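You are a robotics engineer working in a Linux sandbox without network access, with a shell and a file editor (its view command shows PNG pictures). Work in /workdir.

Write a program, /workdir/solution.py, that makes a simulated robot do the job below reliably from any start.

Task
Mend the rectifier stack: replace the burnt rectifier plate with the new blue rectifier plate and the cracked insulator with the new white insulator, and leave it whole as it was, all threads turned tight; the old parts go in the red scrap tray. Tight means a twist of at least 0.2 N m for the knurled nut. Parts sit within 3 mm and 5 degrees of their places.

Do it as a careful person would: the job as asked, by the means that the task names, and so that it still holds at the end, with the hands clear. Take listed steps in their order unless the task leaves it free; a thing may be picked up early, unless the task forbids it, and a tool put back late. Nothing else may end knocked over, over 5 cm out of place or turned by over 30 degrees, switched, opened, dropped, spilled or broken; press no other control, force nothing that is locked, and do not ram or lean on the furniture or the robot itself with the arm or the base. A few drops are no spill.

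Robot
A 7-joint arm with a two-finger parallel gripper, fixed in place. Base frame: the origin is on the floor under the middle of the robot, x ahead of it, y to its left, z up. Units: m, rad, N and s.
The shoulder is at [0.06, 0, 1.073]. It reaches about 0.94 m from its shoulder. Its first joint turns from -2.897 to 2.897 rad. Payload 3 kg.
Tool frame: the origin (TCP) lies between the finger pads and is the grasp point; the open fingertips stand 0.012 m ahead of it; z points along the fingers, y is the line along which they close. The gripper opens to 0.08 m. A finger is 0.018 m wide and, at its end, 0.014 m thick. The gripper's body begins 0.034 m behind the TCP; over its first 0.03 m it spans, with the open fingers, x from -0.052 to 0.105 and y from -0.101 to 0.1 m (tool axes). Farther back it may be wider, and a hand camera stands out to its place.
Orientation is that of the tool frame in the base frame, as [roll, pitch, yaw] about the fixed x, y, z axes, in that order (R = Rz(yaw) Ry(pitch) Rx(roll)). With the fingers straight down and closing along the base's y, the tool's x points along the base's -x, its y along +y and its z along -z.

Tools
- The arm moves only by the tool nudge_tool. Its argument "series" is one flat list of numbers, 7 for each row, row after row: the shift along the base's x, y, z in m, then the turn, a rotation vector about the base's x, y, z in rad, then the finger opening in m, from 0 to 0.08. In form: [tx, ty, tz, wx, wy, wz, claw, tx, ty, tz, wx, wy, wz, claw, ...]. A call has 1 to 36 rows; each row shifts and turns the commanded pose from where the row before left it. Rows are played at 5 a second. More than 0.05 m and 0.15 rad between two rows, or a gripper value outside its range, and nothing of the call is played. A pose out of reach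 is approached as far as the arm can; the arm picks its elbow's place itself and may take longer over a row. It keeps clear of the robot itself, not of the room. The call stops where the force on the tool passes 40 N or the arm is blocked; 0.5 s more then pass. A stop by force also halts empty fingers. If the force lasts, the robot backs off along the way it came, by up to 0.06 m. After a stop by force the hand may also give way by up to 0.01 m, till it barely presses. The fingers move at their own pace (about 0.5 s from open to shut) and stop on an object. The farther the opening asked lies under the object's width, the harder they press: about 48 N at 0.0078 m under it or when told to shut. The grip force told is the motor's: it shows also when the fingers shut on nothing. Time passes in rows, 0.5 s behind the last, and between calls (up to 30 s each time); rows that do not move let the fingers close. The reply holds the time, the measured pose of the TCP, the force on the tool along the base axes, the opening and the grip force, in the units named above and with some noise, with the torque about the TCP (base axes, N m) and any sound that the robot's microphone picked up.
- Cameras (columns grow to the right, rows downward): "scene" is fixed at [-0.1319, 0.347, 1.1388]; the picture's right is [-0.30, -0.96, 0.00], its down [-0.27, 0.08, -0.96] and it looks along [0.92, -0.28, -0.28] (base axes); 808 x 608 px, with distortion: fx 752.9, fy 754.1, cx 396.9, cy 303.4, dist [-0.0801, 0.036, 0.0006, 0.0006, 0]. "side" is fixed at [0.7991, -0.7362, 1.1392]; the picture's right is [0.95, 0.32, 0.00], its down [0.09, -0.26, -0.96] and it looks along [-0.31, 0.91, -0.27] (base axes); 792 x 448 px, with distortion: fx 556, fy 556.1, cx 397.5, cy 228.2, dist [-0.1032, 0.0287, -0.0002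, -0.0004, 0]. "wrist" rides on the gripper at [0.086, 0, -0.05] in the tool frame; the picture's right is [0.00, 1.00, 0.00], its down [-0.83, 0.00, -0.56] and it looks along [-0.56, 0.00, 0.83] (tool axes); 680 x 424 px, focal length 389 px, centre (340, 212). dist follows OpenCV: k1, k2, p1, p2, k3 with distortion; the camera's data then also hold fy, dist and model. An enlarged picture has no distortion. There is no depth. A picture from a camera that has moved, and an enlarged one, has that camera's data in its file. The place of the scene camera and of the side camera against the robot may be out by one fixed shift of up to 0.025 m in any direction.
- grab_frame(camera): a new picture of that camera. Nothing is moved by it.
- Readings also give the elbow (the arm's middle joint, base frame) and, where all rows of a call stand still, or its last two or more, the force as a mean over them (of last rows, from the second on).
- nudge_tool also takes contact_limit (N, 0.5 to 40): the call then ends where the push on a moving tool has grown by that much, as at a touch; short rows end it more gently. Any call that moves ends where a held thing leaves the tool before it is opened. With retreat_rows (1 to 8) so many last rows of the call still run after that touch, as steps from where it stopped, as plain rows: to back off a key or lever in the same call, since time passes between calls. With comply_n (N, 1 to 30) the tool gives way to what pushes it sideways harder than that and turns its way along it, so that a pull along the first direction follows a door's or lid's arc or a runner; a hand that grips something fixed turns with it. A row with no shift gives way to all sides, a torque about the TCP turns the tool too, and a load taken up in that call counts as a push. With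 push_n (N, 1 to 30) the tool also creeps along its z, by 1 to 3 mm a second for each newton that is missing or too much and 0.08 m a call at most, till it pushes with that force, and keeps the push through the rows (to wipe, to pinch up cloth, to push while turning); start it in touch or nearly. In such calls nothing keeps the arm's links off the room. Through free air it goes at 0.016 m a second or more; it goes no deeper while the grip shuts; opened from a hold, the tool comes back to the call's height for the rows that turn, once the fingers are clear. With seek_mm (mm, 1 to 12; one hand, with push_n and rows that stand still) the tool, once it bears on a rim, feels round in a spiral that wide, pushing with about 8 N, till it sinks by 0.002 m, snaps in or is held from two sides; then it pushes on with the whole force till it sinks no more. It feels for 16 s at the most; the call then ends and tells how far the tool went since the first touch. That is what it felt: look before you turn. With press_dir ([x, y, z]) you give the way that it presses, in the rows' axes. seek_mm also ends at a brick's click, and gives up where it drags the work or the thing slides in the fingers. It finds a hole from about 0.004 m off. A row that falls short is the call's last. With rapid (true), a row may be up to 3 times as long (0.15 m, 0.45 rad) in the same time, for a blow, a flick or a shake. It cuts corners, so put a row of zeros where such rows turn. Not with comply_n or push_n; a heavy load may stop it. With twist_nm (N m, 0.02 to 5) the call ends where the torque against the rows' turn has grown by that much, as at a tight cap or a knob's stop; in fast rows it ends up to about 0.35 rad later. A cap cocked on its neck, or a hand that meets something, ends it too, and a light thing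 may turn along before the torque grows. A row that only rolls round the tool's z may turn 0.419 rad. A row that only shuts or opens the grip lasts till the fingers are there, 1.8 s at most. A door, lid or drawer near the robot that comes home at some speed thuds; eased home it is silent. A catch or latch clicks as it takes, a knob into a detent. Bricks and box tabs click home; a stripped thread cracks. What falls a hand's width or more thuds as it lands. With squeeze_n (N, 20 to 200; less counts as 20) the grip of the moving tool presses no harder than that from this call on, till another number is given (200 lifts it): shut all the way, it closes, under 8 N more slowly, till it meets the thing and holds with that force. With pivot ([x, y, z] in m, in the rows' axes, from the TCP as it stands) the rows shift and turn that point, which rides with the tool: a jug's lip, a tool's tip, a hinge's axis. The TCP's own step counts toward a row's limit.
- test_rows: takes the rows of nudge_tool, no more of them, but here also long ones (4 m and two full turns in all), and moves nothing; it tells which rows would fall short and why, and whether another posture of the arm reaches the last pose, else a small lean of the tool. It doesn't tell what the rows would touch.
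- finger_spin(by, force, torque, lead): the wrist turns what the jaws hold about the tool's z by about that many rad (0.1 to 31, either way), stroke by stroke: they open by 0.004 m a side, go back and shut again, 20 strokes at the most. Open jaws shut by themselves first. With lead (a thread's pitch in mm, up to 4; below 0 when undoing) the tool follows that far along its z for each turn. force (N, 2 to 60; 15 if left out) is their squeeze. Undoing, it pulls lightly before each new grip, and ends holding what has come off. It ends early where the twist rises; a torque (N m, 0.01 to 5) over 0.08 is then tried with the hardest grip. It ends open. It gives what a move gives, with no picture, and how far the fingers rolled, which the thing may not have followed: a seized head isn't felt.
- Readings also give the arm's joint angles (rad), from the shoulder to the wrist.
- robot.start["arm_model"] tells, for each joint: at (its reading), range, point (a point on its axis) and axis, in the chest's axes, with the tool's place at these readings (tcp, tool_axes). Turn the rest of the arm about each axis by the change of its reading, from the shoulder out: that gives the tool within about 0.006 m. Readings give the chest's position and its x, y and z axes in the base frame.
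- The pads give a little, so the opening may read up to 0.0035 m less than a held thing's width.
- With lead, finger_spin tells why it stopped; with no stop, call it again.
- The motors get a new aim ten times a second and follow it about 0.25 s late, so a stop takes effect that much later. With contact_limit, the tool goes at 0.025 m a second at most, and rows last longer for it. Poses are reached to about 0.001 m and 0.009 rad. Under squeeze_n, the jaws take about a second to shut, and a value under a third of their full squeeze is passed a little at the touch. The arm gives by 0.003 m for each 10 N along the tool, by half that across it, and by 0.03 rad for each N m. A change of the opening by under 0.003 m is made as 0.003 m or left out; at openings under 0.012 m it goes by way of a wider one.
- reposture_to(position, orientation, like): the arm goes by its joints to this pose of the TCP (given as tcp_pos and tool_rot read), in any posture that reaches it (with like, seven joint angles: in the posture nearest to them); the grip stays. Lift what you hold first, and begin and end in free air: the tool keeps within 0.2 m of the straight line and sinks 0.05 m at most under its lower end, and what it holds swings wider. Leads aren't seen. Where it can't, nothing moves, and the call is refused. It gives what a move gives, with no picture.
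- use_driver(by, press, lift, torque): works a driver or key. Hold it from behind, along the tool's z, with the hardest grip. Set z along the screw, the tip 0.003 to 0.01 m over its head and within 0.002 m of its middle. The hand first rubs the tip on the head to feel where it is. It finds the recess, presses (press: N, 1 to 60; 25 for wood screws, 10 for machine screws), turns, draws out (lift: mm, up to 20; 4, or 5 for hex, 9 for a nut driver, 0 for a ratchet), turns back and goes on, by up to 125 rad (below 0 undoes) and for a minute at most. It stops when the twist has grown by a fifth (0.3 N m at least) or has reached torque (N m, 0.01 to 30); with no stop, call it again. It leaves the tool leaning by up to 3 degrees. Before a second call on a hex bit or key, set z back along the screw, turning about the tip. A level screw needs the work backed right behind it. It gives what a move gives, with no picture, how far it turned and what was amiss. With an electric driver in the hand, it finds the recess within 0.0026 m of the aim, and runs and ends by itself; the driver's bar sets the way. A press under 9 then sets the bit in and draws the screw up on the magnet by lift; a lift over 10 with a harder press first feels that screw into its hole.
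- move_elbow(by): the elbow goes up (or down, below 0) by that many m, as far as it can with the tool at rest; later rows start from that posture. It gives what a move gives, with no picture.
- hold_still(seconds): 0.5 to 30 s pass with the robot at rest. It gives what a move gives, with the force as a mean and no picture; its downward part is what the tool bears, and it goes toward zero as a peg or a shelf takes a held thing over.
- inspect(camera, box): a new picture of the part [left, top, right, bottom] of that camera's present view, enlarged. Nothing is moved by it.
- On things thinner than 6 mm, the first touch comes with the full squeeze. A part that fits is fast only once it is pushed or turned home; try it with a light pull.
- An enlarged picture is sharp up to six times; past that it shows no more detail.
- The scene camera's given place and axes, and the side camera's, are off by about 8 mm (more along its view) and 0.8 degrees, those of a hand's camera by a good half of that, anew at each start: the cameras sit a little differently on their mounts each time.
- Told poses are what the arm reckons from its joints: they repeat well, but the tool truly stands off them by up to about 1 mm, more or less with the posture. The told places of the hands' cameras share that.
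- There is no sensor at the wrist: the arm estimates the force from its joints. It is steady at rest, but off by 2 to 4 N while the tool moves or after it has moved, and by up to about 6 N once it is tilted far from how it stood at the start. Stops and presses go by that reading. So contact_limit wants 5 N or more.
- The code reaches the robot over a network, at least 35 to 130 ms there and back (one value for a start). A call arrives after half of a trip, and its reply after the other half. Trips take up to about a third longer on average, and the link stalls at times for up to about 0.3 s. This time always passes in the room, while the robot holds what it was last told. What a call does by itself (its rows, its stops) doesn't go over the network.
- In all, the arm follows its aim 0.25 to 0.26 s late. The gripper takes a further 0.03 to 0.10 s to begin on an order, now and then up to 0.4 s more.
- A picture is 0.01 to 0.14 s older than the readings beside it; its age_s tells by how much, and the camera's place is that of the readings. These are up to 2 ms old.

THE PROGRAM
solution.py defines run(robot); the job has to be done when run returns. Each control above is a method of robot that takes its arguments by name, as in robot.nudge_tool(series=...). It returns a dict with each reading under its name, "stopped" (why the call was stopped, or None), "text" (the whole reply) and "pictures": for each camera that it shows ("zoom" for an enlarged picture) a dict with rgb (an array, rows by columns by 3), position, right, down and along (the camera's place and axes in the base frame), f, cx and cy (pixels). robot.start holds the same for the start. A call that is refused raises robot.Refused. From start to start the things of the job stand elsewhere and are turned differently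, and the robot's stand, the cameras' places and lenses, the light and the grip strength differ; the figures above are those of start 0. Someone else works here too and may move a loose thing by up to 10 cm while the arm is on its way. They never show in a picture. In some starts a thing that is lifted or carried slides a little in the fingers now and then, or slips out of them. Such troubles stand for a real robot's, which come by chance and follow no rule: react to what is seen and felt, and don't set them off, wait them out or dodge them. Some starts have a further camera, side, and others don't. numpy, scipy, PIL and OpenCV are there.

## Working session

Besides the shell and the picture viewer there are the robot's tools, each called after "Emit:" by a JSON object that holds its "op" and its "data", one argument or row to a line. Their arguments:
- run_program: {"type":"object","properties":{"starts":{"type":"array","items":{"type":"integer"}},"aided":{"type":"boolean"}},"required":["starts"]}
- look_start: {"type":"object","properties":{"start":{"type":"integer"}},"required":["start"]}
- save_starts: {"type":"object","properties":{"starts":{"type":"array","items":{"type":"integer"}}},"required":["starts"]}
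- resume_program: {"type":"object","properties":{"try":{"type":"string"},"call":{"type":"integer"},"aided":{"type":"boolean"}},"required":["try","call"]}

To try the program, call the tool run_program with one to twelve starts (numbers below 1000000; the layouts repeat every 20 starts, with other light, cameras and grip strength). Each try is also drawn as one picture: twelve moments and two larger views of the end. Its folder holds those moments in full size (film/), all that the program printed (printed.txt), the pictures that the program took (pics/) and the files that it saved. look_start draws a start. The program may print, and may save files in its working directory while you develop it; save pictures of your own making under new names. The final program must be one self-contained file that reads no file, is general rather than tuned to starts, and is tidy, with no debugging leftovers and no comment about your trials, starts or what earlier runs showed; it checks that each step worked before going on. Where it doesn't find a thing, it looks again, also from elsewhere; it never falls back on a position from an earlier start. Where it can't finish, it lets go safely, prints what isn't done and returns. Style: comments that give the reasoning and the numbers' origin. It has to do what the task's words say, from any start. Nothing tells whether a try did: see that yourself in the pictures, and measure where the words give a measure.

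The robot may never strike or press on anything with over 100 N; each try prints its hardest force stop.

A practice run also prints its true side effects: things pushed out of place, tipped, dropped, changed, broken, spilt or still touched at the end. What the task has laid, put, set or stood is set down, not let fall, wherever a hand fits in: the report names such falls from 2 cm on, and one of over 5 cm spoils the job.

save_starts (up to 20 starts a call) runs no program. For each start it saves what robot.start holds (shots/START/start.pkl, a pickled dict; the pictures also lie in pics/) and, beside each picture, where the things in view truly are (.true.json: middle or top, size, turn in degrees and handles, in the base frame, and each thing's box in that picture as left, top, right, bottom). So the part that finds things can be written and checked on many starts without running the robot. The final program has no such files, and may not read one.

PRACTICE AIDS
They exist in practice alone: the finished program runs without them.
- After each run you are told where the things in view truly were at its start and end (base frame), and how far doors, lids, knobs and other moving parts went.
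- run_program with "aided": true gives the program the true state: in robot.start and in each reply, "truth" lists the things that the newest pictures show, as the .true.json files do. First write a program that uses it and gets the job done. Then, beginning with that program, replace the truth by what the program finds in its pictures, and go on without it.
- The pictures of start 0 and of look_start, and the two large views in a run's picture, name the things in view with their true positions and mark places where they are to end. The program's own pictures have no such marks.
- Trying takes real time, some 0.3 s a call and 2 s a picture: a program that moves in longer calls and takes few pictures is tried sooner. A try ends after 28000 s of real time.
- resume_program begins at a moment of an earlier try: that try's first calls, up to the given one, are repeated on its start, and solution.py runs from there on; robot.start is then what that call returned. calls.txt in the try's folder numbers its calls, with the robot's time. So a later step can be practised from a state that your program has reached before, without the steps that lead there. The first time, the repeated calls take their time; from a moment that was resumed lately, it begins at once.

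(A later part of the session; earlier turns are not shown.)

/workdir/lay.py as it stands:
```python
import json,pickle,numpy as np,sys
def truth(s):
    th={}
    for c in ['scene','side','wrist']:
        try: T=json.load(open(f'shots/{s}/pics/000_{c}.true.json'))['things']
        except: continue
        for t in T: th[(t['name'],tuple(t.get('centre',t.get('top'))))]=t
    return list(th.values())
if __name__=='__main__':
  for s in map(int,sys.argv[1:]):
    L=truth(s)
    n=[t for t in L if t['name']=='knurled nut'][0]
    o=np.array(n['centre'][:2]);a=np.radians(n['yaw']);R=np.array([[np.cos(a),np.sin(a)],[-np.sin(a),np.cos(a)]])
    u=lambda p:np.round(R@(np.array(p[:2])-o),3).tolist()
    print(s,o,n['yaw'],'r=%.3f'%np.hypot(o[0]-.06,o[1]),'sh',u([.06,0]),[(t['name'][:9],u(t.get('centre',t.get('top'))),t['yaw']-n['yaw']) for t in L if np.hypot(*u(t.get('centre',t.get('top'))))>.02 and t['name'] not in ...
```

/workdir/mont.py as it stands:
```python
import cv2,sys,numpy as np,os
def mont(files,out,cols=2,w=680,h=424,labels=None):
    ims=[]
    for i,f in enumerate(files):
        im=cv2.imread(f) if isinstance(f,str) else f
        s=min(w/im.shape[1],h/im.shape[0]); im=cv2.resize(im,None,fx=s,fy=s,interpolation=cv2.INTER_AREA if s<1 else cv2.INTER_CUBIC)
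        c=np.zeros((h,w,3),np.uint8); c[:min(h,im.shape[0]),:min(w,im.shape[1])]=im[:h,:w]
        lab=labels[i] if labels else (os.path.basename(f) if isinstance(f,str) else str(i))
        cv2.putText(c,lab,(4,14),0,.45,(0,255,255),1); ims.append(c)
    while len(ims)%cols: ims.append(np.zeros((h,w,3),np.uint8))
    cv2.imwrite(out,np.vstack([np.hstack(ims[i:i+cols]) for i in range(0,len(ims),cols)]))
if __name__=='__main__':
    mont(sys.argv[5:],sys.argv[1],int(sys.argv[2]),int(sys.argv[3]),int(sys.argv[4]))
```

Emit:
{"op": "run_program", "data": {
  "starts": [0,1],
  "aided": true
}}

```text
start 0: the program crashed; ended at 184 s after 137 calls; force stops 1, the hardest at 70 N; side effects: sr unit was pushed out of place; sr scrap was pushed out of place; picture: runs/005_start0/film.png
truly, at the start (base frame, m): black terminal lug middle [0.701, 0.114, 0.772], turned -135.0 degrees; blue rectifier plate middle [0.711, 0.124, 0.78], turned -45.0 degrees; copper spacer middle [0.711, 0.124, 0.789], turned -45.0 degrees; blue rectifier plate middle [0.711, 0.124, 0.797], turned -45.0 degrees; copper spacer middle [0.711, 0.124, 0.806], turned -45.0 degrees; blue rectifier plate middle [0.603, -0.027, 0.744], turned -74.0 degrees; copper spacer middle [0.711, 0.124, 0.823], turned -45.0 degrees; blue rectifier plate middle [0.711, 0.124, 0.831], turned -45.0 degrees; red terminal lug middle [0.701, 0.114, 0.84], turned -135.0 degrees; white insulator middle [0.519, 0.23, 0.744], turned -104.0 degrees; knurled nut middle [0.711, 0.124, 0.859], turned -45.0 degrees; burnt rectifier plate middle [0.711, 0.124, 0.814], turned -45.0 degrees; cracked insulator middle [0.711, 0.124, 0.848], turned -45.0 degrees; scrap top [0.799, 0.007, 0.744], turned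 -45.0 degrees
truly, at the end (base frame, m): black terminal lug middle [0.788, 0.024, 0.792], turned -145.0 degrees; blue rectifier plate middle [0.798, 0.033, 0.801], turned -55.0 degrees; copper spacer middle [0.797, 0.034, 0.809], turned -55.0 degrees; blue rectifier plate middle [0.797, 0.035, 0.817], turned -55.0 degrees; copper spacer middle [0.796, 0.036, 0.826], turned -56.0 degrees; blue rectifier plate middle [0.603, -0.027, 0.744], turned -74.0 degrees; copper spacer middle [0.794, 0.039, 0.842], turned -39.0 degrees; blue rectifier plate middle [0.669, -0.075, 0.744], turned -45.0 degrees; red terminal lug middle [0.631, 0.044, 0.744], turned -135.0 degrees; white insulator middle [0.519, 0.23, 0.744], turned -104.0 degrees; knurled nut middle [0.598, 0.095, 0.747], turned -150.0 degrees; burnt rectifier plate middle [0.795, 0.037, 0.834], turned -45.0 degrees; cracked insulator middle [0.8, -0.053, 0.748], turned -54.0 degrees; scrap top [0.833, -0.031, 0.744], turned -54.0 degrees; grey power unit middle [0.773, 0.067, 0.815], turned -54.0 degrees; red scrap tray middle [0.833, -0.031, 0.754], turned -54.0 degrees
pped in row 5: the held thing left the tool; the commanded pose is now the measured one']
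   TRUE [('burnt rectifier plate', [0.711, 0.124, 0.814], -34.0, 0)]
135 nudge [0.8131 0.0212 0.91  ] RT 424 183.0 [0.8027, 0.0315, 0.9059] [-3.141, 0.002, 2.847] F [0.9, -1.3, 2.4] [0.11, 0.06, 0.09] g 0.0 15.5 q -0.045 0.319 stopped in row 10: the held thing left the tool; the commanded pose is now the measured one ['stopped in row 10: the held thing left the tool; the commanded pose is now the measured one']
136 nudge [0.8131 0.0212 0.763 ] RT 432 184.2 [0.8102, 0.0274, 0.856] [3.138, 0.003, 2.794] F [1.2, -0.8, 1.3] [0.14, 0.08, 0.0] g 0.0 15.5 q -0.051 0.358 stopped in row 4: the force on the tool passed its limit at 70 N (the readings are from after the stop); the commanded pose is now the measured one ['stops so far: 1, the hardest at 70 N', 'stopped in row 4: the force on the tool passed its limit at 70 N (the readings are from after the stop); the commanded pose is now the measured one']
Traceback (most recent call last):
  File "solution.py", line 84, in run
    take(c,.8095+.013,.054,'burnt'); x.zoom('side',at(c,.84),0.05); put(U(.145,0.0,0),.757,.05,down(a-1.2))
                                                                    ~~~^^^^^^^^^^^^^^^^^^^^^^^^^^^^^^^^^^^^
  File "solution.py", line 73, in put
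    x.go(at(p,HI),R); x.go(at(p,z+0.006),R); x.go(at(p,z-0.003),R,step=0.001,contact_limit=5)
                                             ~~~~^^^^^^^^^^^^^^^^^^^^^^^^^^^^^^^^^^^^^^^^^^^^
  File "solution.py", line 22, in go
    return s.rows([list(d/n)+list(w/n)+[s.g]]*n,str(np.round(p,4)),**k)
           ~~~~~~^^^^^^^^^^^^^^^^^^^^^^^^^^^^^^^^^^^^^^^^^^^^^^^^^^^^^^
  File "solution.py", line 16, in rows
    def rows(s,rows,tag='',**k): return s.call('nudge_tool',tag,series=[float(x) for r in rows for x in r],**k)
                                        ~~~~~~^^^^^^^^^^^^^^^^^^^^^^^^^^^^^^^^^^^^^^^^^^^^^^^^^^^^^^^^^^^^^^^^^
  File "solution.py", line 10, in call
    r=getattr(s.robot,name)(**k); s.n+=1
Refused: series must be a list of 7 to 252 entries

start 1: the program crashed; ended at 187 s after 137 calls; force stops 0; side effects: sr burnt is still touched; picture: runs/005_start1/film.png
truly, at the start (base frame, m): black terminal lug middle [0.465, 0.626, 0.772], turned -90.0 degrees; blue rectifier plate middle [0.465, 0.64, 0.78], turned 0.0 degrees; copper spacer middle [0.465, 0.64, 0.789], turned 0.0 degrees; blue rectifier plate middle [0.465, 0.64, 0.797], turned 0.0 degrees; copper spacer middle [0.465, 0.64, 0.806], turned 0.0 degrees; blue rectifier plate middle [0.362, 0.446, 0.744], turned -49.0 degrees; copper spacer middle [0.465, 0.64, 0.823], turned 0.0 degrees; blue rectifier plate middle [0.465, 0.64, 0.831], turned 0.0 degrees; red terminal lug middle [0.465, 0.626, 0.84], turned -90.0 degrees; white insulator middle [0.331, 0.542, 0.744], turned -106.0 degrees; knurled nut middle [0.465, 0.64, 0.859], turned 0.0 degrees; burnt rectifier plate middle [0.465, 0.64, 0.814], turned 0.0 degrees; cracked insulator middle [0.465, 0.64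, 0.848], turned 0.0 degrees; scrap top [0.61, 0.62, 0.744], turned 0.0 degrees
truly, at the end (base frame, m): black terminal lug middle [0.465, 0.627, 0.772], turned -90.0 degrees; blue rectifier plate middle [0.465, 0.64, 0.78], turned 0.0 degrees; copper spacer middle [0.465, 0.64, 0.789], turned 0.0 degrees; blue rectifier plate middle [0.465, 0.64, 0.797], turned 0.0 degrees; copper spacer middle [0.465, 0.64, 0.806], turned 0.0 degrees; blue rectifier plate middle [0.362, 0.446, 0.744], turned -49.0 degrees; copper spacer middle [0.431, 0.48, 0.744], turned 0.0 degrees; blue rectifier plate middle [0.576, 0.47, 0.744], turned 1.0 degrees; red terminal lug middle [0.465, 0.528, 0.744], turned -89.0 degrees; white insulator middle [0.331, 0.542, 0.744], turned -106.0 degrees; knurled nut middle [0.406, 0.539, 0.747], turned -104.0 degrees; burnt rectifier plate middle [0.555, 0.637, 0.885], turned -28.0 degrees; cracked insulator middle [0.61, 0.581, 0.748], turned 1.0 degrees; scrap top [0.61, 0.62, 0.744], turned 0.0 degrees; red scrap tray middle [0.61, 0.62, 0.754], turned 0.0 degrees; grey power unit middle [0.425, 0.64, 0.802], turned 0.0 degrees
 the tool got"]
130 nudge grip 0 RT 424 181.6 [0.4651, 0.6406, 0.8299] [-3.142, 0.002, -1.576] F [-0.3, 1.1, -0.1] [-0.02, 0.06, -0.02] g 0.0512 39.1 q 0.065 -0.529 None ['mean force: [-0.08, 1.18, 0.07]']
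131 nudge [0.465 0.64  0.91 ] RT 428 184.1 [0.4647, 0.6396, 0.91] [-3.136, -0.002, -1.57] F [0.3, 0.7, -2.6] [-0.1, 0.08, 0.07] g 0.0512 38.7 q 0.075 -0.532 None []
   TRUE [('burnt rectifier plate', [0.465, 0.639, 0.894], 16.0, 1)]
135 nudge [0.61 0.64 0.91] RT 432 186.4 [0.5527, 0.638, 0.9103] [-3.14, 0.0, -2.297] F [-0.1, 0.7, -1.5] [-0.13, 0.02, -0.11] g 0.0512 39.1 q -0.03 0.063 None ['out of reach, approached as far as the arm can: row 7 (row 7: the arm is stretched; short by 0.005 m and 0.035 rad)']
136 nudge [0.61  0.64  0.763] RT 433 187.3 [0.5544, 0.6369, 0.9001] [-3.14, 0.0, -2.328] F [1.0, 1.0, -0.9] [-0.01, 0.03, -0.03] g 0.0512 39.0 q -0.033 0.093 None ['out of reach, approached as far as the arm can: row 1 (row 1: the arm is stretched; short by 0.03 m and 0.087 rad)']
Traceback (most recent call last):
  File "solution.py", line 84, in run
    take(c,.8095+.013,.054,'burnt'); x.zoom('side',at(c,.84),0.05); put(U(.145,0.0,0),.757,.05,down(a-1.2))
                                                                    ~~~^^^^^^^^^^^^^^^^^^^^^^^^^^^^^^^^^^^^
  File "solution.py", line 73, in put
    x.go(at(p,HI),R); x.go(at(p,z+0.006),R); x.go(at(p,z-0.003),R,step=0.001,contact_limit=5)
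                                             ~~~~^^^^^^^^^^^^^^^^^^^^^^^^^^^^^^^^^^^^^^^^^^^^
  File "solution.py", line 22, in go
    return s.rows([list(d/n)+list(w/n)+[s.g]]*n,str(np.round(p,4)),**k)
           ~~~~~~^^^^^^^^^^^^^^^^^^^^^^^^^^^^^^^^^^^^^^^^^^^^^^^^^^^^^^
  File "solution.py", line 16, in rows
    def rows(s,rows,tag='',**k): return s.call('nudge_tool',tag,series=[float(x) for r in rows for x in r],**k)
                                        ~~~~~~^^^^^^^^^^^^^^^^^^^^^^^^^^^^^^^^^^^^^^^^^^^^^^^^^^^^^^^^^^^^^^^^^
  File "solution.py", line 10, in call
    r=getattr(s.robot,name)(**k); s.n+=1
Refused: series must be a list of 7 to 252 entries
```

```bash
cd /workdir; cat > pr.sh <<'E'
#!/bin/bash
sed -e "s/'mean force: \[[^]]*\]'//; s/; the commanded pose is now the measured one//g; s/ nudge//; s/ None//; s/ \[\]//; s/, / /g" $1 | grep -v "TRUE$" 
E
chmod +x pr.sh; ./pr.sh runs/005_start0/printed.txt | sed -n '8,38p' | cut -c1-190; echo ...; ./pr.sh runs/005_start0/printed.txt | grep -A22 "^10[0-3] " | cut -c1-260 | head -40
```

```text
21 [0.7106 0.1237 0.89  ] RT 17 21.8 [0.7103 0.1231 0.8886] [3.141 0.006 1.735] F [1.7 -0.6 1.1] [0.05 0.19 0.1] g 0.0362 0.1 q -0.358 1.436
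22 [0.7106 0.1237 0.868 ] RT 17 22.6 [0.7109 0.1234 0.8679] [3.14 -0.003 1.736] F [2.1 -2.3 0.8] [0.19 0.17 0.1] g 0.0362 0.0 q -0.34 1.421
23  RT 18 23.4 [0.7107 0.1239 0.8682] [3.138 -0.003 1.736] F [1.1 -2.0 0.5] [0.23 0.01 0.15] g 0.0362 0.1 q -0.34 1.421
24 undo RT 51 27.8 [0.7104 0.1239 0.8688] [3.14 -0.005 0.255] F [1.6 -1.0 0.6] [0.09 0.18 0.13] g 0.0233 37.3 q 0.52 -2.946
25 back RT 57 32.0 [0.7103 0.1234 0.8692] [-3.141 0.0 1.74] F [0.9 -1.5 1.3] [0.16 0.16 0.12] g 0.0343 0.1 q -0.319 1.431
   TRUE [('knurled nut' [0.711 0.124 0.86] -130.0 0)]
27 undo RT 80 35.7 [0.7098 0.1237 0.8699] [-3.14 -0.005 0.262] F [-2.8 1.8 0.7] [0.01 0.02 0.11] g 0.024 37.4 q 0.548 -2.946
28 back RT 85 39.3 [0.711 0.1238 0.8701] [3.14 -0.003 1.731] F [0.8 -0.2 1.4] [-0.02 -0.01 0.15] g 0.0341 0.0 q -0.328 1.433
29 undo RT 109 42.9 [0.7102 0.1241 0.871] [-3.142 -0.005 0.257] F [-3.2 -0.2 0.5] [0.17 0.02 0.14] g 0.024 37.3 q 0.532 -2.948
30 back RT 114 46.5 [0.7109 0.1236 0.8717] [-3.14 0.0 1.737] F [0.6 -0.3 1.5] [0.02 0.11 0.12] g 0.0338 0.1 q -0.344 1.426
31 undo RT 141 50.1 [0.7098 0.1238 0.8725] [-3.14 -0.005 0.264] F [-2.6 -0.5 1.2] [-0.13 0.08 0.07] g 0.0233 37.4 q 0.522 -2.962
32 back RT 146 53.4 [0.7112 0.1237 0.8729] [3.14 -0.001 1.733] F [0.4 -0.7 -0.7] [0.17 0.05 0.07] g 0.0343 0.1 q -0.323 1.436
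   TRUE [('knurled nut' [0.711 0.124 0.862] -23.0 0)]
34 undo RT 171 57.1 [0.7105 0.1239 0.8737] [-3.142 -0.002 0.262] F [-2.4 -0.7 1.4] [0.14 0.01 0.18] g 0.024 37.6 q 0.532 -2.957
35 back RT 176 60.7 [0.711 0.1236 0.8742] [3.138 -0.003 1.733] F [2.1 -1.5 1.4] [0.19 0.19 0.08] g 0.0338 0.1 q -0.339 1.428
36 undo RT 199 64.3 [0.71 0.1239 0.8747] [-3.14 -0.002 0.26] F [-0.8 -2.0 0.5] [0.14 0.09 0.1] g 0.0238 35.9 q 0.525 -2.96
37 back RT 204 67.7 [0.7108 0.1244 0.8749] [3.138 -0.004 1.733] F [0.1 0.4 1.6] [-0.05 -0.09 0.16] g 0.0336 0.1 q -0.318 1.442
38 undo RT 231 71.5 [0.7104 0.1239 0.8757] [-3.138 -0.003 0.262] F [-2.5 1.5 -0.7] [0.04 -0.04 0.1] g 0.0233 37.0 q 0.538 -2.958
39 rel[0 0 0.003] RT 240 72.3 [0.7104 0.1239 0.8757] [-3.138 -0.002 0.258] F [-1.5 1.6 -7.0] [0.02 -0.02 0.1] g 0.0233 36.8 q 0.536 -2.955
40 rel[0 0 -0.003] RT 249 73.2 [0.7104 0.1239 0.8757] [-3.138 -0.002 0.257] F [-3.9 1.3 -1.4] [0.01 0.06 0.08] g 0.0233 36.2 q 0.536 -2.955
41 back RT 264 77.6 [0.7109 0.1233 0.8762] [3.14 -0.005 1.74] F [-0.4 0.0 -0.1] [0.05 -0.06 0.1] g 0.0343 0.1 q -0.304 1.438
   TRUE [('knurled nut' [0.711 0.124 0.865] 85.0 0)]
43 undo RT 286 81.3 [0.7102 0.1237 0.8776] [3.138 -0.004 0.264] F [-0.6 -0.1 0.7] [0.2 0.24 0.0] g 0.024 37.5 q 0.545 -2.951
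44 rel[0 0 0.003] RT 291 82.1 [0.7103 0.1235 0.8799] [3.138 -0.003 0.26] F [-0.7 3.0 -1.0] [-0.08 0.14 0.03] g 0.024 37.7 q 0.545 -2.95
45 rel[0 0 0.02] RT 295 83.5 [0.7106 0.1235 0.9007] [-3.142 0.0 0.256] F [1.7 0.9 1.8] [-0.03 0.11 -0.03] g 0.024 37.2 q 0.564 -2.964
   TRUE [('knurled nut' [0.711 0.124 0.889] 0.0 1)]
47 [0.7106 0.1237 0.91  ] RT 302 88.7 [0.7107 0.1237 0.9093] [3.14 -0.002 -2.349] F [-0.2 -0.4 -0.6] [-0.03 -0.04 0.14] g 0.024 37.8 q 0.12 -0.555
49 [0.5975 0.0954 0.91  ] RT 304 90.8 [0.598 0.0958 0.9105] [3.14 -0.003 -2.362] F [1.6 0.1 0.9] [-0.01 0.11 0.17] g 0.024 37.9 q 0.133 -0.571
50 [0.5975 0.0954 0.7623] RT 306 92.2 [0.5974 0.0955 0.7619] [-3.136 -0.002 -2.361] F [-0.6 -1.2 0.0] [0.1 -0.08 0.14] g 0.024 37.7 q 0.08 -0.51
51 [0.5975 0.0954 0.7533] RT 308 93.9 [0.5981 0.0959 0.7594] [-3.14 0.003 -2.355] F [-0.7 0.0 2.3] [0.11 0.03 0.08] g 0.024 38.4 q 0.086 -0.52 stopped in row 5: the force on the tool changed
52 grip 0.037 RT 309 94.9 [0.5981 0.0959 0.7594] [-3.14 0.003 -2.355] F [-0.2 0.1 1.9] [0.07 0.06 0.08] g 0.037 0.0 q 0.086 -0.52
...
100 [ 0.6682 -0.0743  0.91  ] RT 370 144.0 [0.6688 -0.0735 0.9103] [3.138 0.002 -2.361] F [0.6 1.4 0.4] [-0.2 0.1 0.07] g 0.0528 38.0 q 0.098 -0.869
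101 [ 0.6682 -0.0743  0.759 ] RT 372 145.6 [0.6677 -0.0744 0.7589] [3.142 0.0 -2.351] F [0.0 2.0 -0.1] [-0.12 0.07 0.04] g 0.0528 37.4 q 0.07 -0.85
102 [ 0.6682 -0.0743  0.75  ] RT 374 148.1 [0.669 -0.0751 0.7534] [3.142 0.0 -2.353] F [-0.2 0.7 1.1] [-0.02 0.0 -0.03] g 0.0528 37.6 q 0.068 -0.85 stopped in row 9: the force on the tool changed by as much as was asked; the commanded pose now lies on the row'
103 grip 0.066 RT 375 149.1 [0.669 -0.0751 0.7533] [3.142 0.0 -2.353] F [-0.1 0.9 0.5] [-0.04 -0.01 -0.03] g 0.0658 0.1 q 0.068 -0.85
104 [ 0.6682 -0.0743  0.793 ] RT 376 149.9 [0.6671 -0.0741 0.7926] [-3.141 0.0 -2.361] F [0.0 -1.0 -0.2] [0.1 0.0 0.14] g 0.0658 0.1 q 0.077 -0.845
107 [ 0.6682 -0.0743  0.91  ] RT 377 151.4 [0.6688 -0.074 0.9107] [-3.141 0.0 -2.361] F [0.6 -0.5 0.8] [0.06 0.05 0.03] g 0.0658 0.1 q 0.101 -0.866
108 [0.7106 0.1237 0.91  ] RT 378 153.2 [0.7114 0.1234 0.9086] [-3.14 -0.011 -2.351] F [1.7 -1.9 1.0] [0.22 0.15 0.09] g 0.0358 0.1 q 0.162 -0.529
109 [0.7106 0.1237 0.89  ] RT 378 154.2 [0.7102 0.1245 0.891] [3.136 0.005 -2.358] F [-0.1 -0.2 2.7] [-0.03 -0.01 0.03] g 0.0358 0.0 q 0.166 -0.529
   TRUE [('copper spacer' [0.711 0.124 0.789] -45.0 0) ('copper spacer' [0.711 0.124 0.806] -45.0 0) ('copper spacer' [0.711 0.124 0.823] -45.0 0)]
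112 [0.7106 0.1237 0.8315] RT 382 157.6 [0.7107 0.1231 0.8315] [-3.136 0.0 -2.351] F [-0.9 -0.1 2.5] [0.06 -0.12 0.07] g 0.0358 0.1 q 0.145 -0.515
113 grip 0 RT 385 158.8 [0.7106 0.1231 0.8313] [-3.136 0.0 -2.351] F [-0.7 0.0 2.5] [0.05 -0.11 0.07] g 0.0211 36.9 q 0.145 -0.515
114 [0.7106 0.1237 0.91  ] RT 387 160.5 [0.7109 0.1243 0.8815] [3.141 -0.002 -2.36] F [2.9 0.1 0.6] [0.06 0.28 -0.01] g 0.0 20.5 q 0.159 -0.52 stopped in row 6: the held thing left the tool ['stopped in row 6: the held thing left the tool']
   TRUE [('copper spacer' [0.711 0.124 0.789] -45.0 0) ('copper spacer' [0.711 0.124 0.806] -45.0 0) ('copper spacer' [0.711 0.124 0.823] -38.0 0)]
117 [0.5727 0.0353 0.91  ] RT 389 162.5 [0.5726 0.0346 0.9104] [3.141 0.0 -2.36] F [1.3 0.5 2.4] [0.05 0.12 0.0] g 0.0 21.2 q 0.159 -0.686
118 [0.5727 0.0353 0.759 ] RT 389 164.7 [0.5725 0.0353 0.7597] [-3.138 -0.002 -2.351] F [1.2 -3.0 1.5] [0.33 0.25 0.04] g 0.0 20.8 q 0.089 -0.606
119 [0.5727 0.0353 0.75  ] RT 391 167.2 [0.5729 0.0354 0.7525] [-3.14 0.002 -2.358] F [0.3 -0.7 1.8] [0.21 0.0 0.06] g 0.0 20.9 q 0.089 -0.606 stopped in row 9: the force on the tool changed by as much as was asked; the commanded pose now lies on the row's lin
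120 grip 0.034 RT 391 168.2 [0.5729 0.0354 0.7525] [3.141 0.002 -2.358] F [0.2 -0.9 1.8] [0.21 0.02 0.07] g 0.0341 0.1 q 0.089 -0.606
121 [0.5727 0.0353 0.793 ] RT 392 169.2 [0.5718 0.0358 0.793] [-3.14 0.003 -2.358] F [0.4 1.0 1.2] [-0.11 -0.01 0.03] g 0.0341 0.1 q 0.119 -0.621
124 [0.5727 0.0353 0.91  ] RT 393 170.7 [0.5733 0.0348 0.9103] [-3.141 -0.005 -2.358] F [1.1 2.2 -0.3] [-0.29 0.22 -0.07] g 0.0341 0.0 q 0.171 -0.682
125 [0.7106 0.1237 0.91  ] RT 394 172.3 [0.7104 0.1236 0.9084] [3.135 -0.003 -2.358] F [0.3 -0.7 2.2] [0.21 -0.09 0.15] g 0.0679 0.0 q 0.183 -0.525
126 [0.7106 0.1237 0.89  ] RT 394 173.1 [0.7106 0.1236 0.8911] [-3.14 0.003 -2.347] F [1.3 -0.1 0.1] [0.05 0.23 0.12] g 0.0679 0.1 q 0.18 -0.527
   TRUE [('burnt rectifier plate' [0.711 0.124 0.814] -44.0 0)]
129 [0.7106 0.1237 0.8225] RT 398 176.9 [0.7113 0.1237 0.83] [-3.14 0.005 -2.356] F [0.5 -2.0 0.1] [0.34 0.03 0.12] g 0.0679 0.0 q 0.161 -0.506 stopped in row 7: the force on the tool changed by as much as was asked; the commanded pose now lies on the row's li
130 grip 0 RT 404 178.4 [0.7107 0.124 0.8297] [-3.14 0.005 -2.358] F [-0.7 -1.9 0.4] [0.27 -0.09 0.16] g 0.0511 37.4 q 0.161 -0.504
131 [0.7106 0.1237 0.91  ] RT 408 179.9 [0.7108 0.1233 0.8652] [-3.136 0.0 -2.358] F [-0.7 -0.8 2.0] [0.09 -0.11 0.11] g 0.0199 0.0 q 0.168 -0.51 stopped in row 5: the held thing left the tool ['stopped in row 5: the held thing left the tool']
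   TRUE [('burnt rectifier plate' [0.711 0.124 0.814] -34.0 0)]
```

```bash
cd /workdir; ./pr.sh runs/005_start1/printed.txt | grep -i "reach\|stop\|short\|the tool" | cut -c1-420;  ./pr.sh runs/005_start1/printed.txt | grep -A3 "^1\(0[5-9]\|2[5-9]\) " | cut -c1-200
```

```text
15 [0.465 0.66  0.95 ] RT 13 18.4 [0.4657 0.6513 0.9484] [-3.142 -0.18 -1.576] F [0.9 1.7 1.1] [-0.16 0.14 -0.04] g 0.0799 0.1 q -0.077 -0.538 ['out of reach approached as far as the arm can: row 6 (row 6: the arm is stretched; short by 0.008 m and 0.07 rad)']
51 [0.405  0.54   0.7533] RT 319 94.7 [0.4054 0.5404 0.7595] [-3.14 -0.002 -1.578] F [0.8 1.7 0.8] [-0.2 0.12 0.01] g 0.0238 39.1 q -0.012 -0.567 stopped in row 7: the force on the tool changed by as much as was asked; the commanded pose now lies on the row's line as far along as the tool got ["stopped in row 7: the force on the tool changed by as much as was asked; the commanded pose now lies on the row's line as fa
68 [0.61  0.58  0.754] RT 348 113.2 [0.6093 0.5805 0.7574] [3.142 0.0 -1.571] F [0.5 1.4 0.0] [-0.27 0.16 -0.02] g 0.029 39.0 q -0.003 -0.759 stopped in row 10: the force on the tool changed by as much as was asked; the commanded pose now lies on the row's line as far along as the tool got ["stopped in row 10: the force on the tool changed by as much as was asked; the commanded pose now lies on the row's line as far 
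85 [0.465 0.54  0.75 ] RT 368 130.7 [0.4647 0.5406 0.7525] [3.14 -0.004 -1.567] F [0.7 1.1 1.6] [-0.04 -0.02 0.05] g 0.0205 38.7 q 0.016 -0.634 stopped in row 10: the force on the tool changed by as much as was asked; the commanded pose now lies on the row's line as far along as the tool got ["stopped in row 10: the force on the tool changed by as much as was asked; the commanded pose now lies on the row's line as fa
102 [0.575 0.47  0.75 ] RT 393 149.7 [0.5758 0.4699 0.7532] [3.14 -0.005 -1.564] F [0.1 -0.8 0.0] [0.09 0.06 -0.04] g 0.0528 38.7 q 0.003 -0.834 stopped in row 10: the force on the tool changed by as much as was asked; the commanded pose now lies on the row's line as far along as the tool got ["stopped in row 10: the force on the tool changed by as much as was asked; the commanded pose now lies on the row's line as f
119 [0.43 0.48 0.75] RT 411 170.0 [0.4304 0.4801 0.7527] [-3.138 0.0 -1.569] F [0.9 2.9 0.5] [-0.26 0.1 -0.05] g 0.0211 38.5 q 0.033 -0.62 stopped in row 9: the force on the tool changed by as much as was asked; the commanded pose now lies on the row's line as far along as the tool got ["stopped in row 9: the force on the tool changed by as much as was asked; the commanded pose now lies on the row's line as far along
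129 [0.465  0.64   0.8225] RT 419 180.0 [0.4655 0.6405 0.8299] [-3.14 0.001 -1.571] F [-0.2 0.2 1.6] [0.01 0.14 -0.01] g 0.068 0.0 q 0.065 -0.536 stopped in row 7: the force on the tool changed by as much as was asked; the commanded pose now lies on the row's line as far along as the tool got ["stopped in row 7: the force on the tool changed by as much as was asked; the commanded pose now lies on the row's line as fa
135 [0.61 0.64 0.91] RT 432 186.4 [0.5527 0.638 0.9103] [-3.14 0.0 -2.297] F [-0.1 0.7 -1.5] [-0.13 0.02 -0.11] g 0.0512 39.1 q -0.03 0.063 ['out of reach approached as far as the arm can: row 7 (row 7: the arm is stretched; short by 0.005 m and 0.035 rad)']
136 [0.61  0.64  0.763] RT 433 187.3 [0.5544 0.6369 0.9001] [-3.14 0.0 -2.328] F [1.0 1.0 -0.9] [-0.01 0.03 -0.03] g 0.0512 39.0 q -0.033 0.093 ['out of reach approached as far as the arm can: row 1 (row 1: the arm is stretched; short by 0.03 m and 0.087 rad)']
107 [0.575 0.47  0.91 ] RT 396 153.1 [0.575 0.4702 0.9095] [-3.142 0.0 -1.573] F [0.8 0.6 -1.4] [-0.13 -0.02 -0.1] g 0.0657 0.1 q 0.023 -0.82
108 [0.465 0.64  0.91 ] RT 397 155.7 [0.4665 0.6388 0.9104] [-3.14 -0.002 -1.573] F [0.0 1.8 0.2] [-0.09 0.01 0.0] g 0.0356 0.1 q 0.075 -0.534
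109 [0.465 0.64  0.89 ] RT 398 157.3 [0.4639 0.6411 0.8906] [-3.14 -0.002 -1.573] F [-0.6 1.5 -0.6] [-0.06 -0.07 0.05] g 0.0356 0.3 q 0.044 -0.541
   TRUE [('copper spacer' [0.465 0.64 0.789] 0.0 0) ('copper spacer' [0.465 0.64 0.806] 0.0 0) ('copper spacer' [0.466 0.64 0.823] 0.0 0)]
112 [0.465  0.64   0.8315] RT 400 160.5 [0.4652 0.6402 0.8317] [-3.14 -0.001 -1.564] F [0.3 1.3 -0.3] [-0.13 0.03 -0.1] g 0.0356 0.2 q 0.047 -0.548
113 grip 0 RT 403 161.5 [0.4651 0.6401 0.8314] [-3.14 -0.001 -1.564] F [0.3 1.3 -0.4] [-0.14 0.03 -0.1] g 0.0211 39.2 q 0.047 -0.548
--
125 [0.465 0.64  0.91 ] RT 415 175.3 [0.4652 0.6412 0.9111] [-3.142 -0.002 -1.571] F [0.5 0.0 0.0] [0.0 -0.03 -0.09] g 0.068 0.2 q 0.098 -0.525
126 [0.465 0.64  0.89 ] RT 415 176.3 [0.4658 0.6394 0.8896] [-3.142 0.0 -1.571] F [1.6 0.5 -0.5] [-0.04 0.14 -0.21] g 0.068 0.2 q 0.061 -0.541
   TRUE [('burnt rectifier plate' [0.465 0.64 0.814] 0.0 0)]
129 [0.465  0.64   0.8225] RT 419 180.0 [0.4655 0.6405 0.8299] [-3.14 0.001 -1.571] F [-0.2 0.2 1.6] [0.01 0.14 -0.01] g 0.068 0.0 q 0.065 -0.536 stopped in row 7: the force on the tool changed by as 
130 grip 0 RT 424 181.6 [0.4651 0.6406 0.8299] [-3.142 0.002 -1.576] F [-0.3 1.1 -0.1] [-0.02 0.06 -0.02] g 0.0512 39.1 q 0.065 -0.529
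131 [0.465 0.64  0.91 ] RT 428 184.1 [0.4647 0.6396 0.91] [-3.136 -0.002 -1.57] F [0.3 0.7 -2.6] [-0.1 0.08 0.07] g 0.0512 38.7 q 0.075 -0.532
   TRUE [('burnt rectifier plate' [0.465 0.639 0.894] 16.0 1)]
```

```bash
cd /workdir; P=runs/005_start1/pics; ls $P/*.png | wc -l; python3 mont.py v/a.png 4 480 300 $(ls $P/*zoom.png | sed -n '1,24p')
```

```text
52
```

View /workdir/v/a.png

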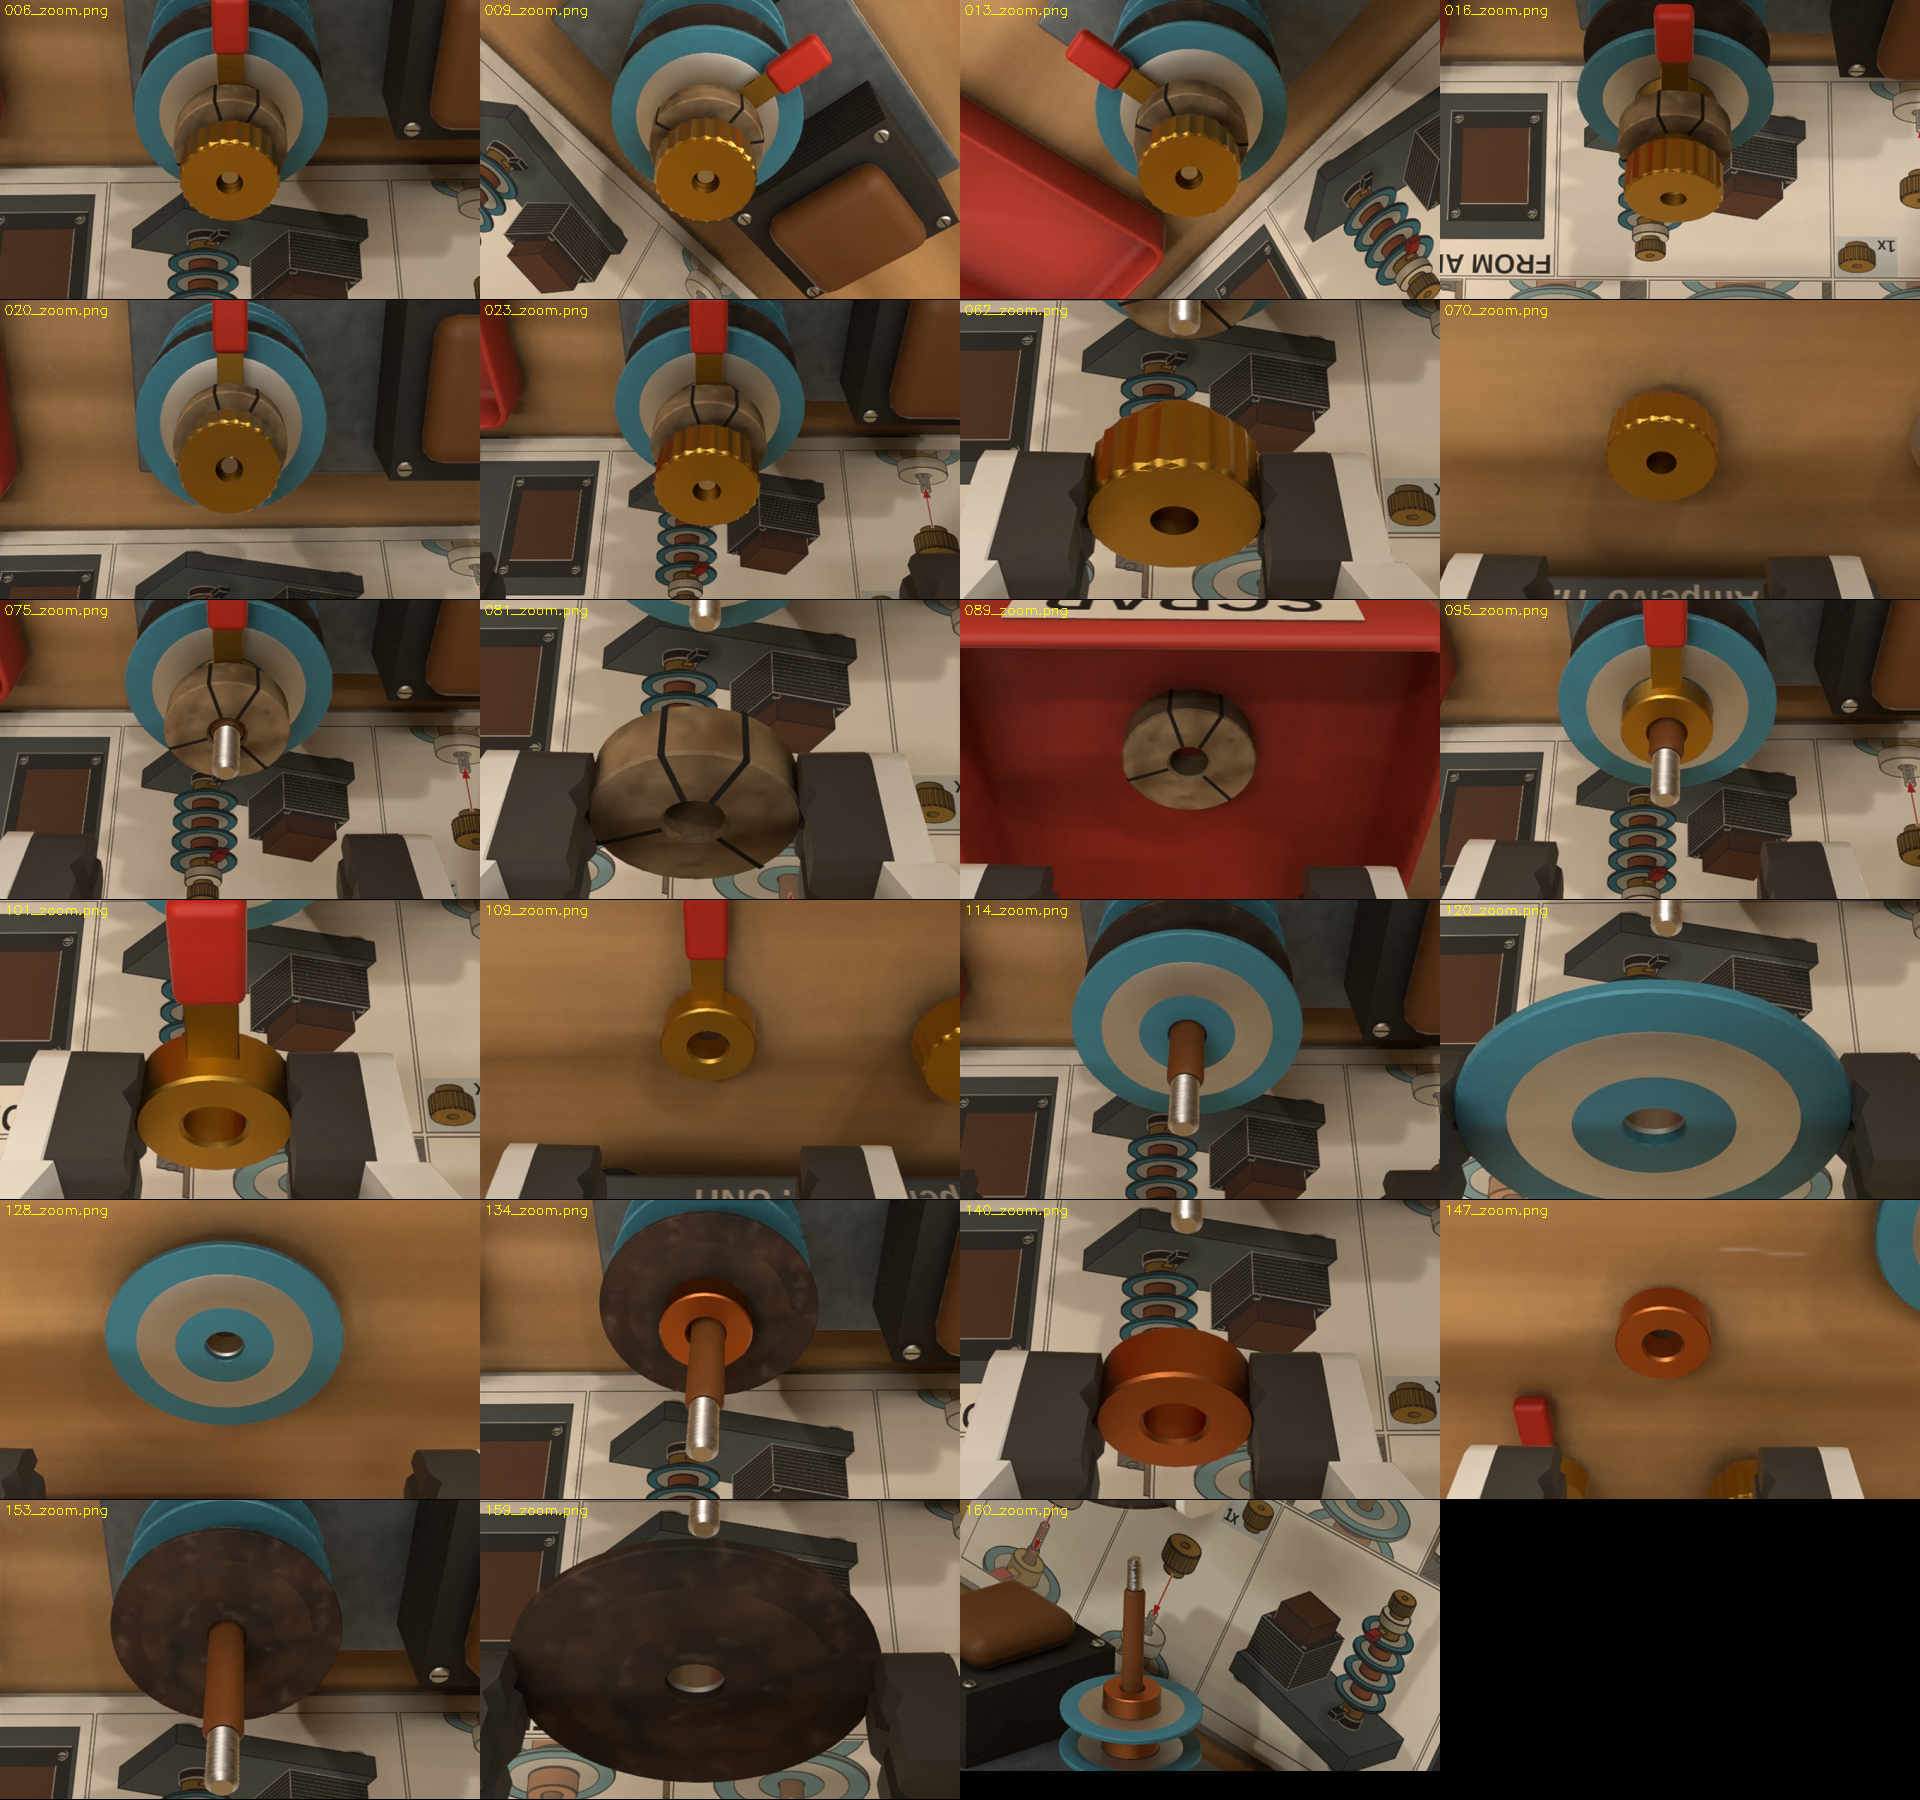

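Emit:
{"op": "save_starts", "data": {
  "starts": [20,21,22,23,24,25,26,27,28,29,30,31,32,33,34,35,36,37,38,39]
}}

```text
shots/20: start.pkl, pics/000_scene.true.json, pics/000_wrist.true.json, pics/000_side.true.json
shots/21: start.pkl, pics/000_scene.true.json, pics/000_wrist.true.json, pics/000_side.true.json
shots/22: start.pkl, pics/000_scene.true.json, pics/000_wrist.true.json, pics/000_side.true.json
shots/23: start.pkl, pics/000_scene.true.json, pics/000_wrist.true.json, pics/000_side.true.json
shots/24: start.pkl, pics/000_scene.true.json, pics/000_wrist.true.json, pics/000_side.true.json
shots/25: start.pkl, pics/000_scene.true.json, pics/000_wrist.true.json, pics/000_side.true.json
shots/26: start.pkl, pics/000_scene.true.json, pics/000_wrist.true.json, pics/000_side.true.json
shots/27: start.pkl, pics/000_scene.true.json, pics/000_wrist.true.json, pics/000_side.true.json
shots/28: start.pkl, pics/000_scene.true.json, pics/000_wrist.true.json, pics/000_side.true.json
shots/29: start.pkl, pics/000_scene.true.json, pics/000_wrist.true.json, pics/000_side.true.json
shots/30: start.pkl, pics/000_scene.true.json, pics/000_wrist.true.json, pics/000_side.true.json
shots/31: start.pkl, pics/000_scene.true.json, pics/000_wrist.true.json, pics/000_side.true.json
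shots/32: start.pkl, pics/000_scene.true.json, pics/000_wrist.true.json, pics/000_side.true.json
shots/33: start.pkl, pics/000_scene.true.json, pics/000_wrist.true.json, pics/000_side.true.json
shots/34: start.pkl, pics/000_scene.true.json, pics/000_wrist.true.json, pics/000_side.true.json
shots/35: start.pkl, pics/000_scene.true.json, pics/000_wrist.true.json, pics/000_side.true.json
shots/36: start.pkl, pics/000_scene.true.json, pics/000_wrist.true.json, pics/000_side.true.json
shots/37: start.pkl, pics/000_scene.true.json, pics/000_wrist.true.json, pics/000_side.true.json
shots/38: start.pkl, pics/000_scene.true.json, pics/000_wrist.true.json, pics/000_side.true.json
shots/39: start.pkl, pics/000_scene.true.json, pics/000_wrist.true.json, pics/000_side.true.json
```

Emit:
{"op": "save_starts", "data": {
  "starts": [40,41,42,43,44,45,46,47,48,49,50,51,52,53,54,55,56,57,58,59]
}}

```text
shots/40: start.pkl, pics/000_scene.true.json, pics/000_wrist.true.json, pics/000_side.true.json
shots/41: start.pkl, pics/000_scene.true.json, pics/000_wrist.true.json, pics/000_side.true.json
shots/42: start.pkl, pics/000_scene.true.json, pics/000_wrist.true.json, pics/000_side.true.json
shots/43: start.pkl, pics/000_scene.true.json, pics/000_wrist.true.json, pics/000_side.true.json
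shots/44: start.pkl, pics/000_scene.true.json, pics/000_wrist.true.json, pics/000_side.true.json
shots/45: start.pkl, pics/000_scene.true.json, pics/000_wrist.true.json, pics/000_side.true.json
shots/46: start.pkl, pics/000_scene.true.json, pics/000_wrist.true.json, pics/000_side.true.json
shots/47: start.pkl, pics/000_scene.true.json, pics/000_wrist.true.json, pics/000_side.true.json
shots/48: start.pkl, pics/000_scene.true.json, pics/000_wrist.true.json, pics/000_side.true.json
shots/49: start.pkl, pics/000_scene.true.json, pics/000_wrist.true.json, pics/000_side.true.json
shots/50: start.pkl, pics/000_scene.true.json, pics/000_wrist.true.json, pics/000_side.true.json
shots/51: start.pkl, pics/000_scene.true.json, pics/000_wrist.true.json, pics/000_side.true.json
shots/52: start.pkl, pics/000_scene.true.json, pics/000_wrist.true.json, pics/000_side.true.json
shots/53: start.pkl, pics/000_scene.true.json, pics/000_wrist.true.json, pics/000_side.true.json
shots/54: start.pkl, pics/000_scene.true.json, pics/000_wrist.true.json, pics/000_side.true.json
shots/55: start.pkl, pics/000_scene.true.json, pics/000_wrist.true.json, pics/000_side.true.json
shots/56: start.pkl, pics/000_scene.true.json, pics/000_wrist.true.json, pics/000_side.true.json
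shots/57: start.pkl, pics/000_scene.true.json, pics/000_wrist.true.json, pics/000_side.true.json
shots/58: start.pkl, pics/000_scene.true.json, pics/000_wrist.true.json, pics/000_side.true.json
shots/59: start.pkl, pics/000_scene.true.json, pics/000_wrist.true.json, pics/000_side.true.json
```

```bash
cd /workdir; python3 lay.py 20 27 40 47 26 46; python3 - <<'E'
import pickle,numpy as np,json,cv2
from mont import mont
ims=[];labs=[]
for s in range(60):
    d=pickle.load(open(f'shots/{s}/start.pkl','rb'))
    if s%20==0: print(d['tcp_pos'],{c:(p['position'].tolist(),p['rgb'].shape[:2],p['f'],p.get('dist')) for c,p in d['pictures'].items()})
    T=json.load(open(f'shots/{s}/pics/000_scene.true.json'))['things']
    b=[t for t in T if 'burnt' in t['name']][0]['box']; u=(b[0]+b[2])//2; v=(b[1]+b[3])//2
    ims.append(d['pictures']['scene']['rgb'][v-60:v+60,u-60:u+60,::-1].copy()); labs.append(str(s))
mont(ims,'v/a.png',12,150,150,labs)
E
```

```text
20 [0.711 0.124] -45.0 r=0.663 sh [-0.373, -0.548] [('blue rect', [0.03, -0.183], -29.0), ('white ins', [-0.211, -0.061], -59.0), ('scrap', [0.145, -0.021], 0.0), ('round red', [0.3, -0.215], 100.0)]
27 [0.711 0.124] -45.0 r=0.663 sh [-0.373, -0.548] [('blue rect', [-0.188, 0.047], 19.0), ('white ins', [-0.156, -0.025], 61.0), ('scrap', [-0.033, -0.12], -93.0)]
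40 [0.711 0.124] -45.0 r=0.663 sh [-0.373, -0.548] [('blue rect', [0.03, -0.183], -29.0), ('white ins', [-0.211, -0.061], -59.0), ('scrap', [0.145, -0.021], 0.0), ('round red', [0.3, -0.215], 100.0)]
47 [0.711 0.124] -45.0 r=0.663 sh [-0.373, -0.548] [('blue rect', [-0.188, 0.047], 19.0), ('white ins', [-0.156, -0.025], 61.0), ('scrap', [-0.033, -0.12], -93.0)]
26 [0.817 0.23 ] -45.0 r=0.791 sh [-0.373, -0.698] [('blue rect', [-0.015, -0.121], -5.0), ('white ins', [-0.116, -0.194], -23.0), ('scrap', [0.145, -0.021], 0.0)]
46 [0.817 0.23 ] -45.0 r=0.791 sh [-0.373, -0.698] [('blue rect', [-0.016, -0.12], -5.0), ('white ins', [-0.116, -0.194], -23.0), ('scrap', [0.145, -0.021], 0.0)]
[0.321, -0.1937, 1.0778] {'scene': ([-0.1319, 0.347, 1.1388], (608, 808), 752.9, array([-0.0801,  0.036 ,  0.0006,  0.0006,  0.    ])), 'wrist': ([0.2353, -0.1939, 1.1282], (424, 680), 388.9, None), 'side': ([0.7991, -0.7362, 1.1392], (448, 792), 556.0, array([-0.1032,  0.0287, -0.0002, -0.0004,  0.    ]))}
[0.4545, -0.2383, 1.023] {'scene': ([0.7108, -0.7093, 1.1745], (608, 808), 752.9, array([-0.0801,  0.036 ,  0.0006,  0.0006,  0.    ])), 'wrist': ([0.3652, -0.2381, 1.0718], (424, 680), 388.9, None), 'side': ([-0.0291, 0.4418, 1.1733], (448, 792), 551.0, array([-0.1032,  0.0287, -0.0002, -0.0004,  0.    ]))}
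[0.5011, -0.0912, 1.052] {'scene': ([0.7363, -0.6405, 1.1223], (608, 808), 752.9, array([-0.0801,  0.036 ,  0.0006,  0.0006,  0.    ])), 'wrist': ([0.4149, -0.0919, 1.1025], (424, 680), 388.9, None), 'side': ([-0.3967, 0.3204, 1.2114], (448, 792), 556.0, array([-0.1032,  0.0287, -0.0002, -0.0004,  0.    ]))}
```

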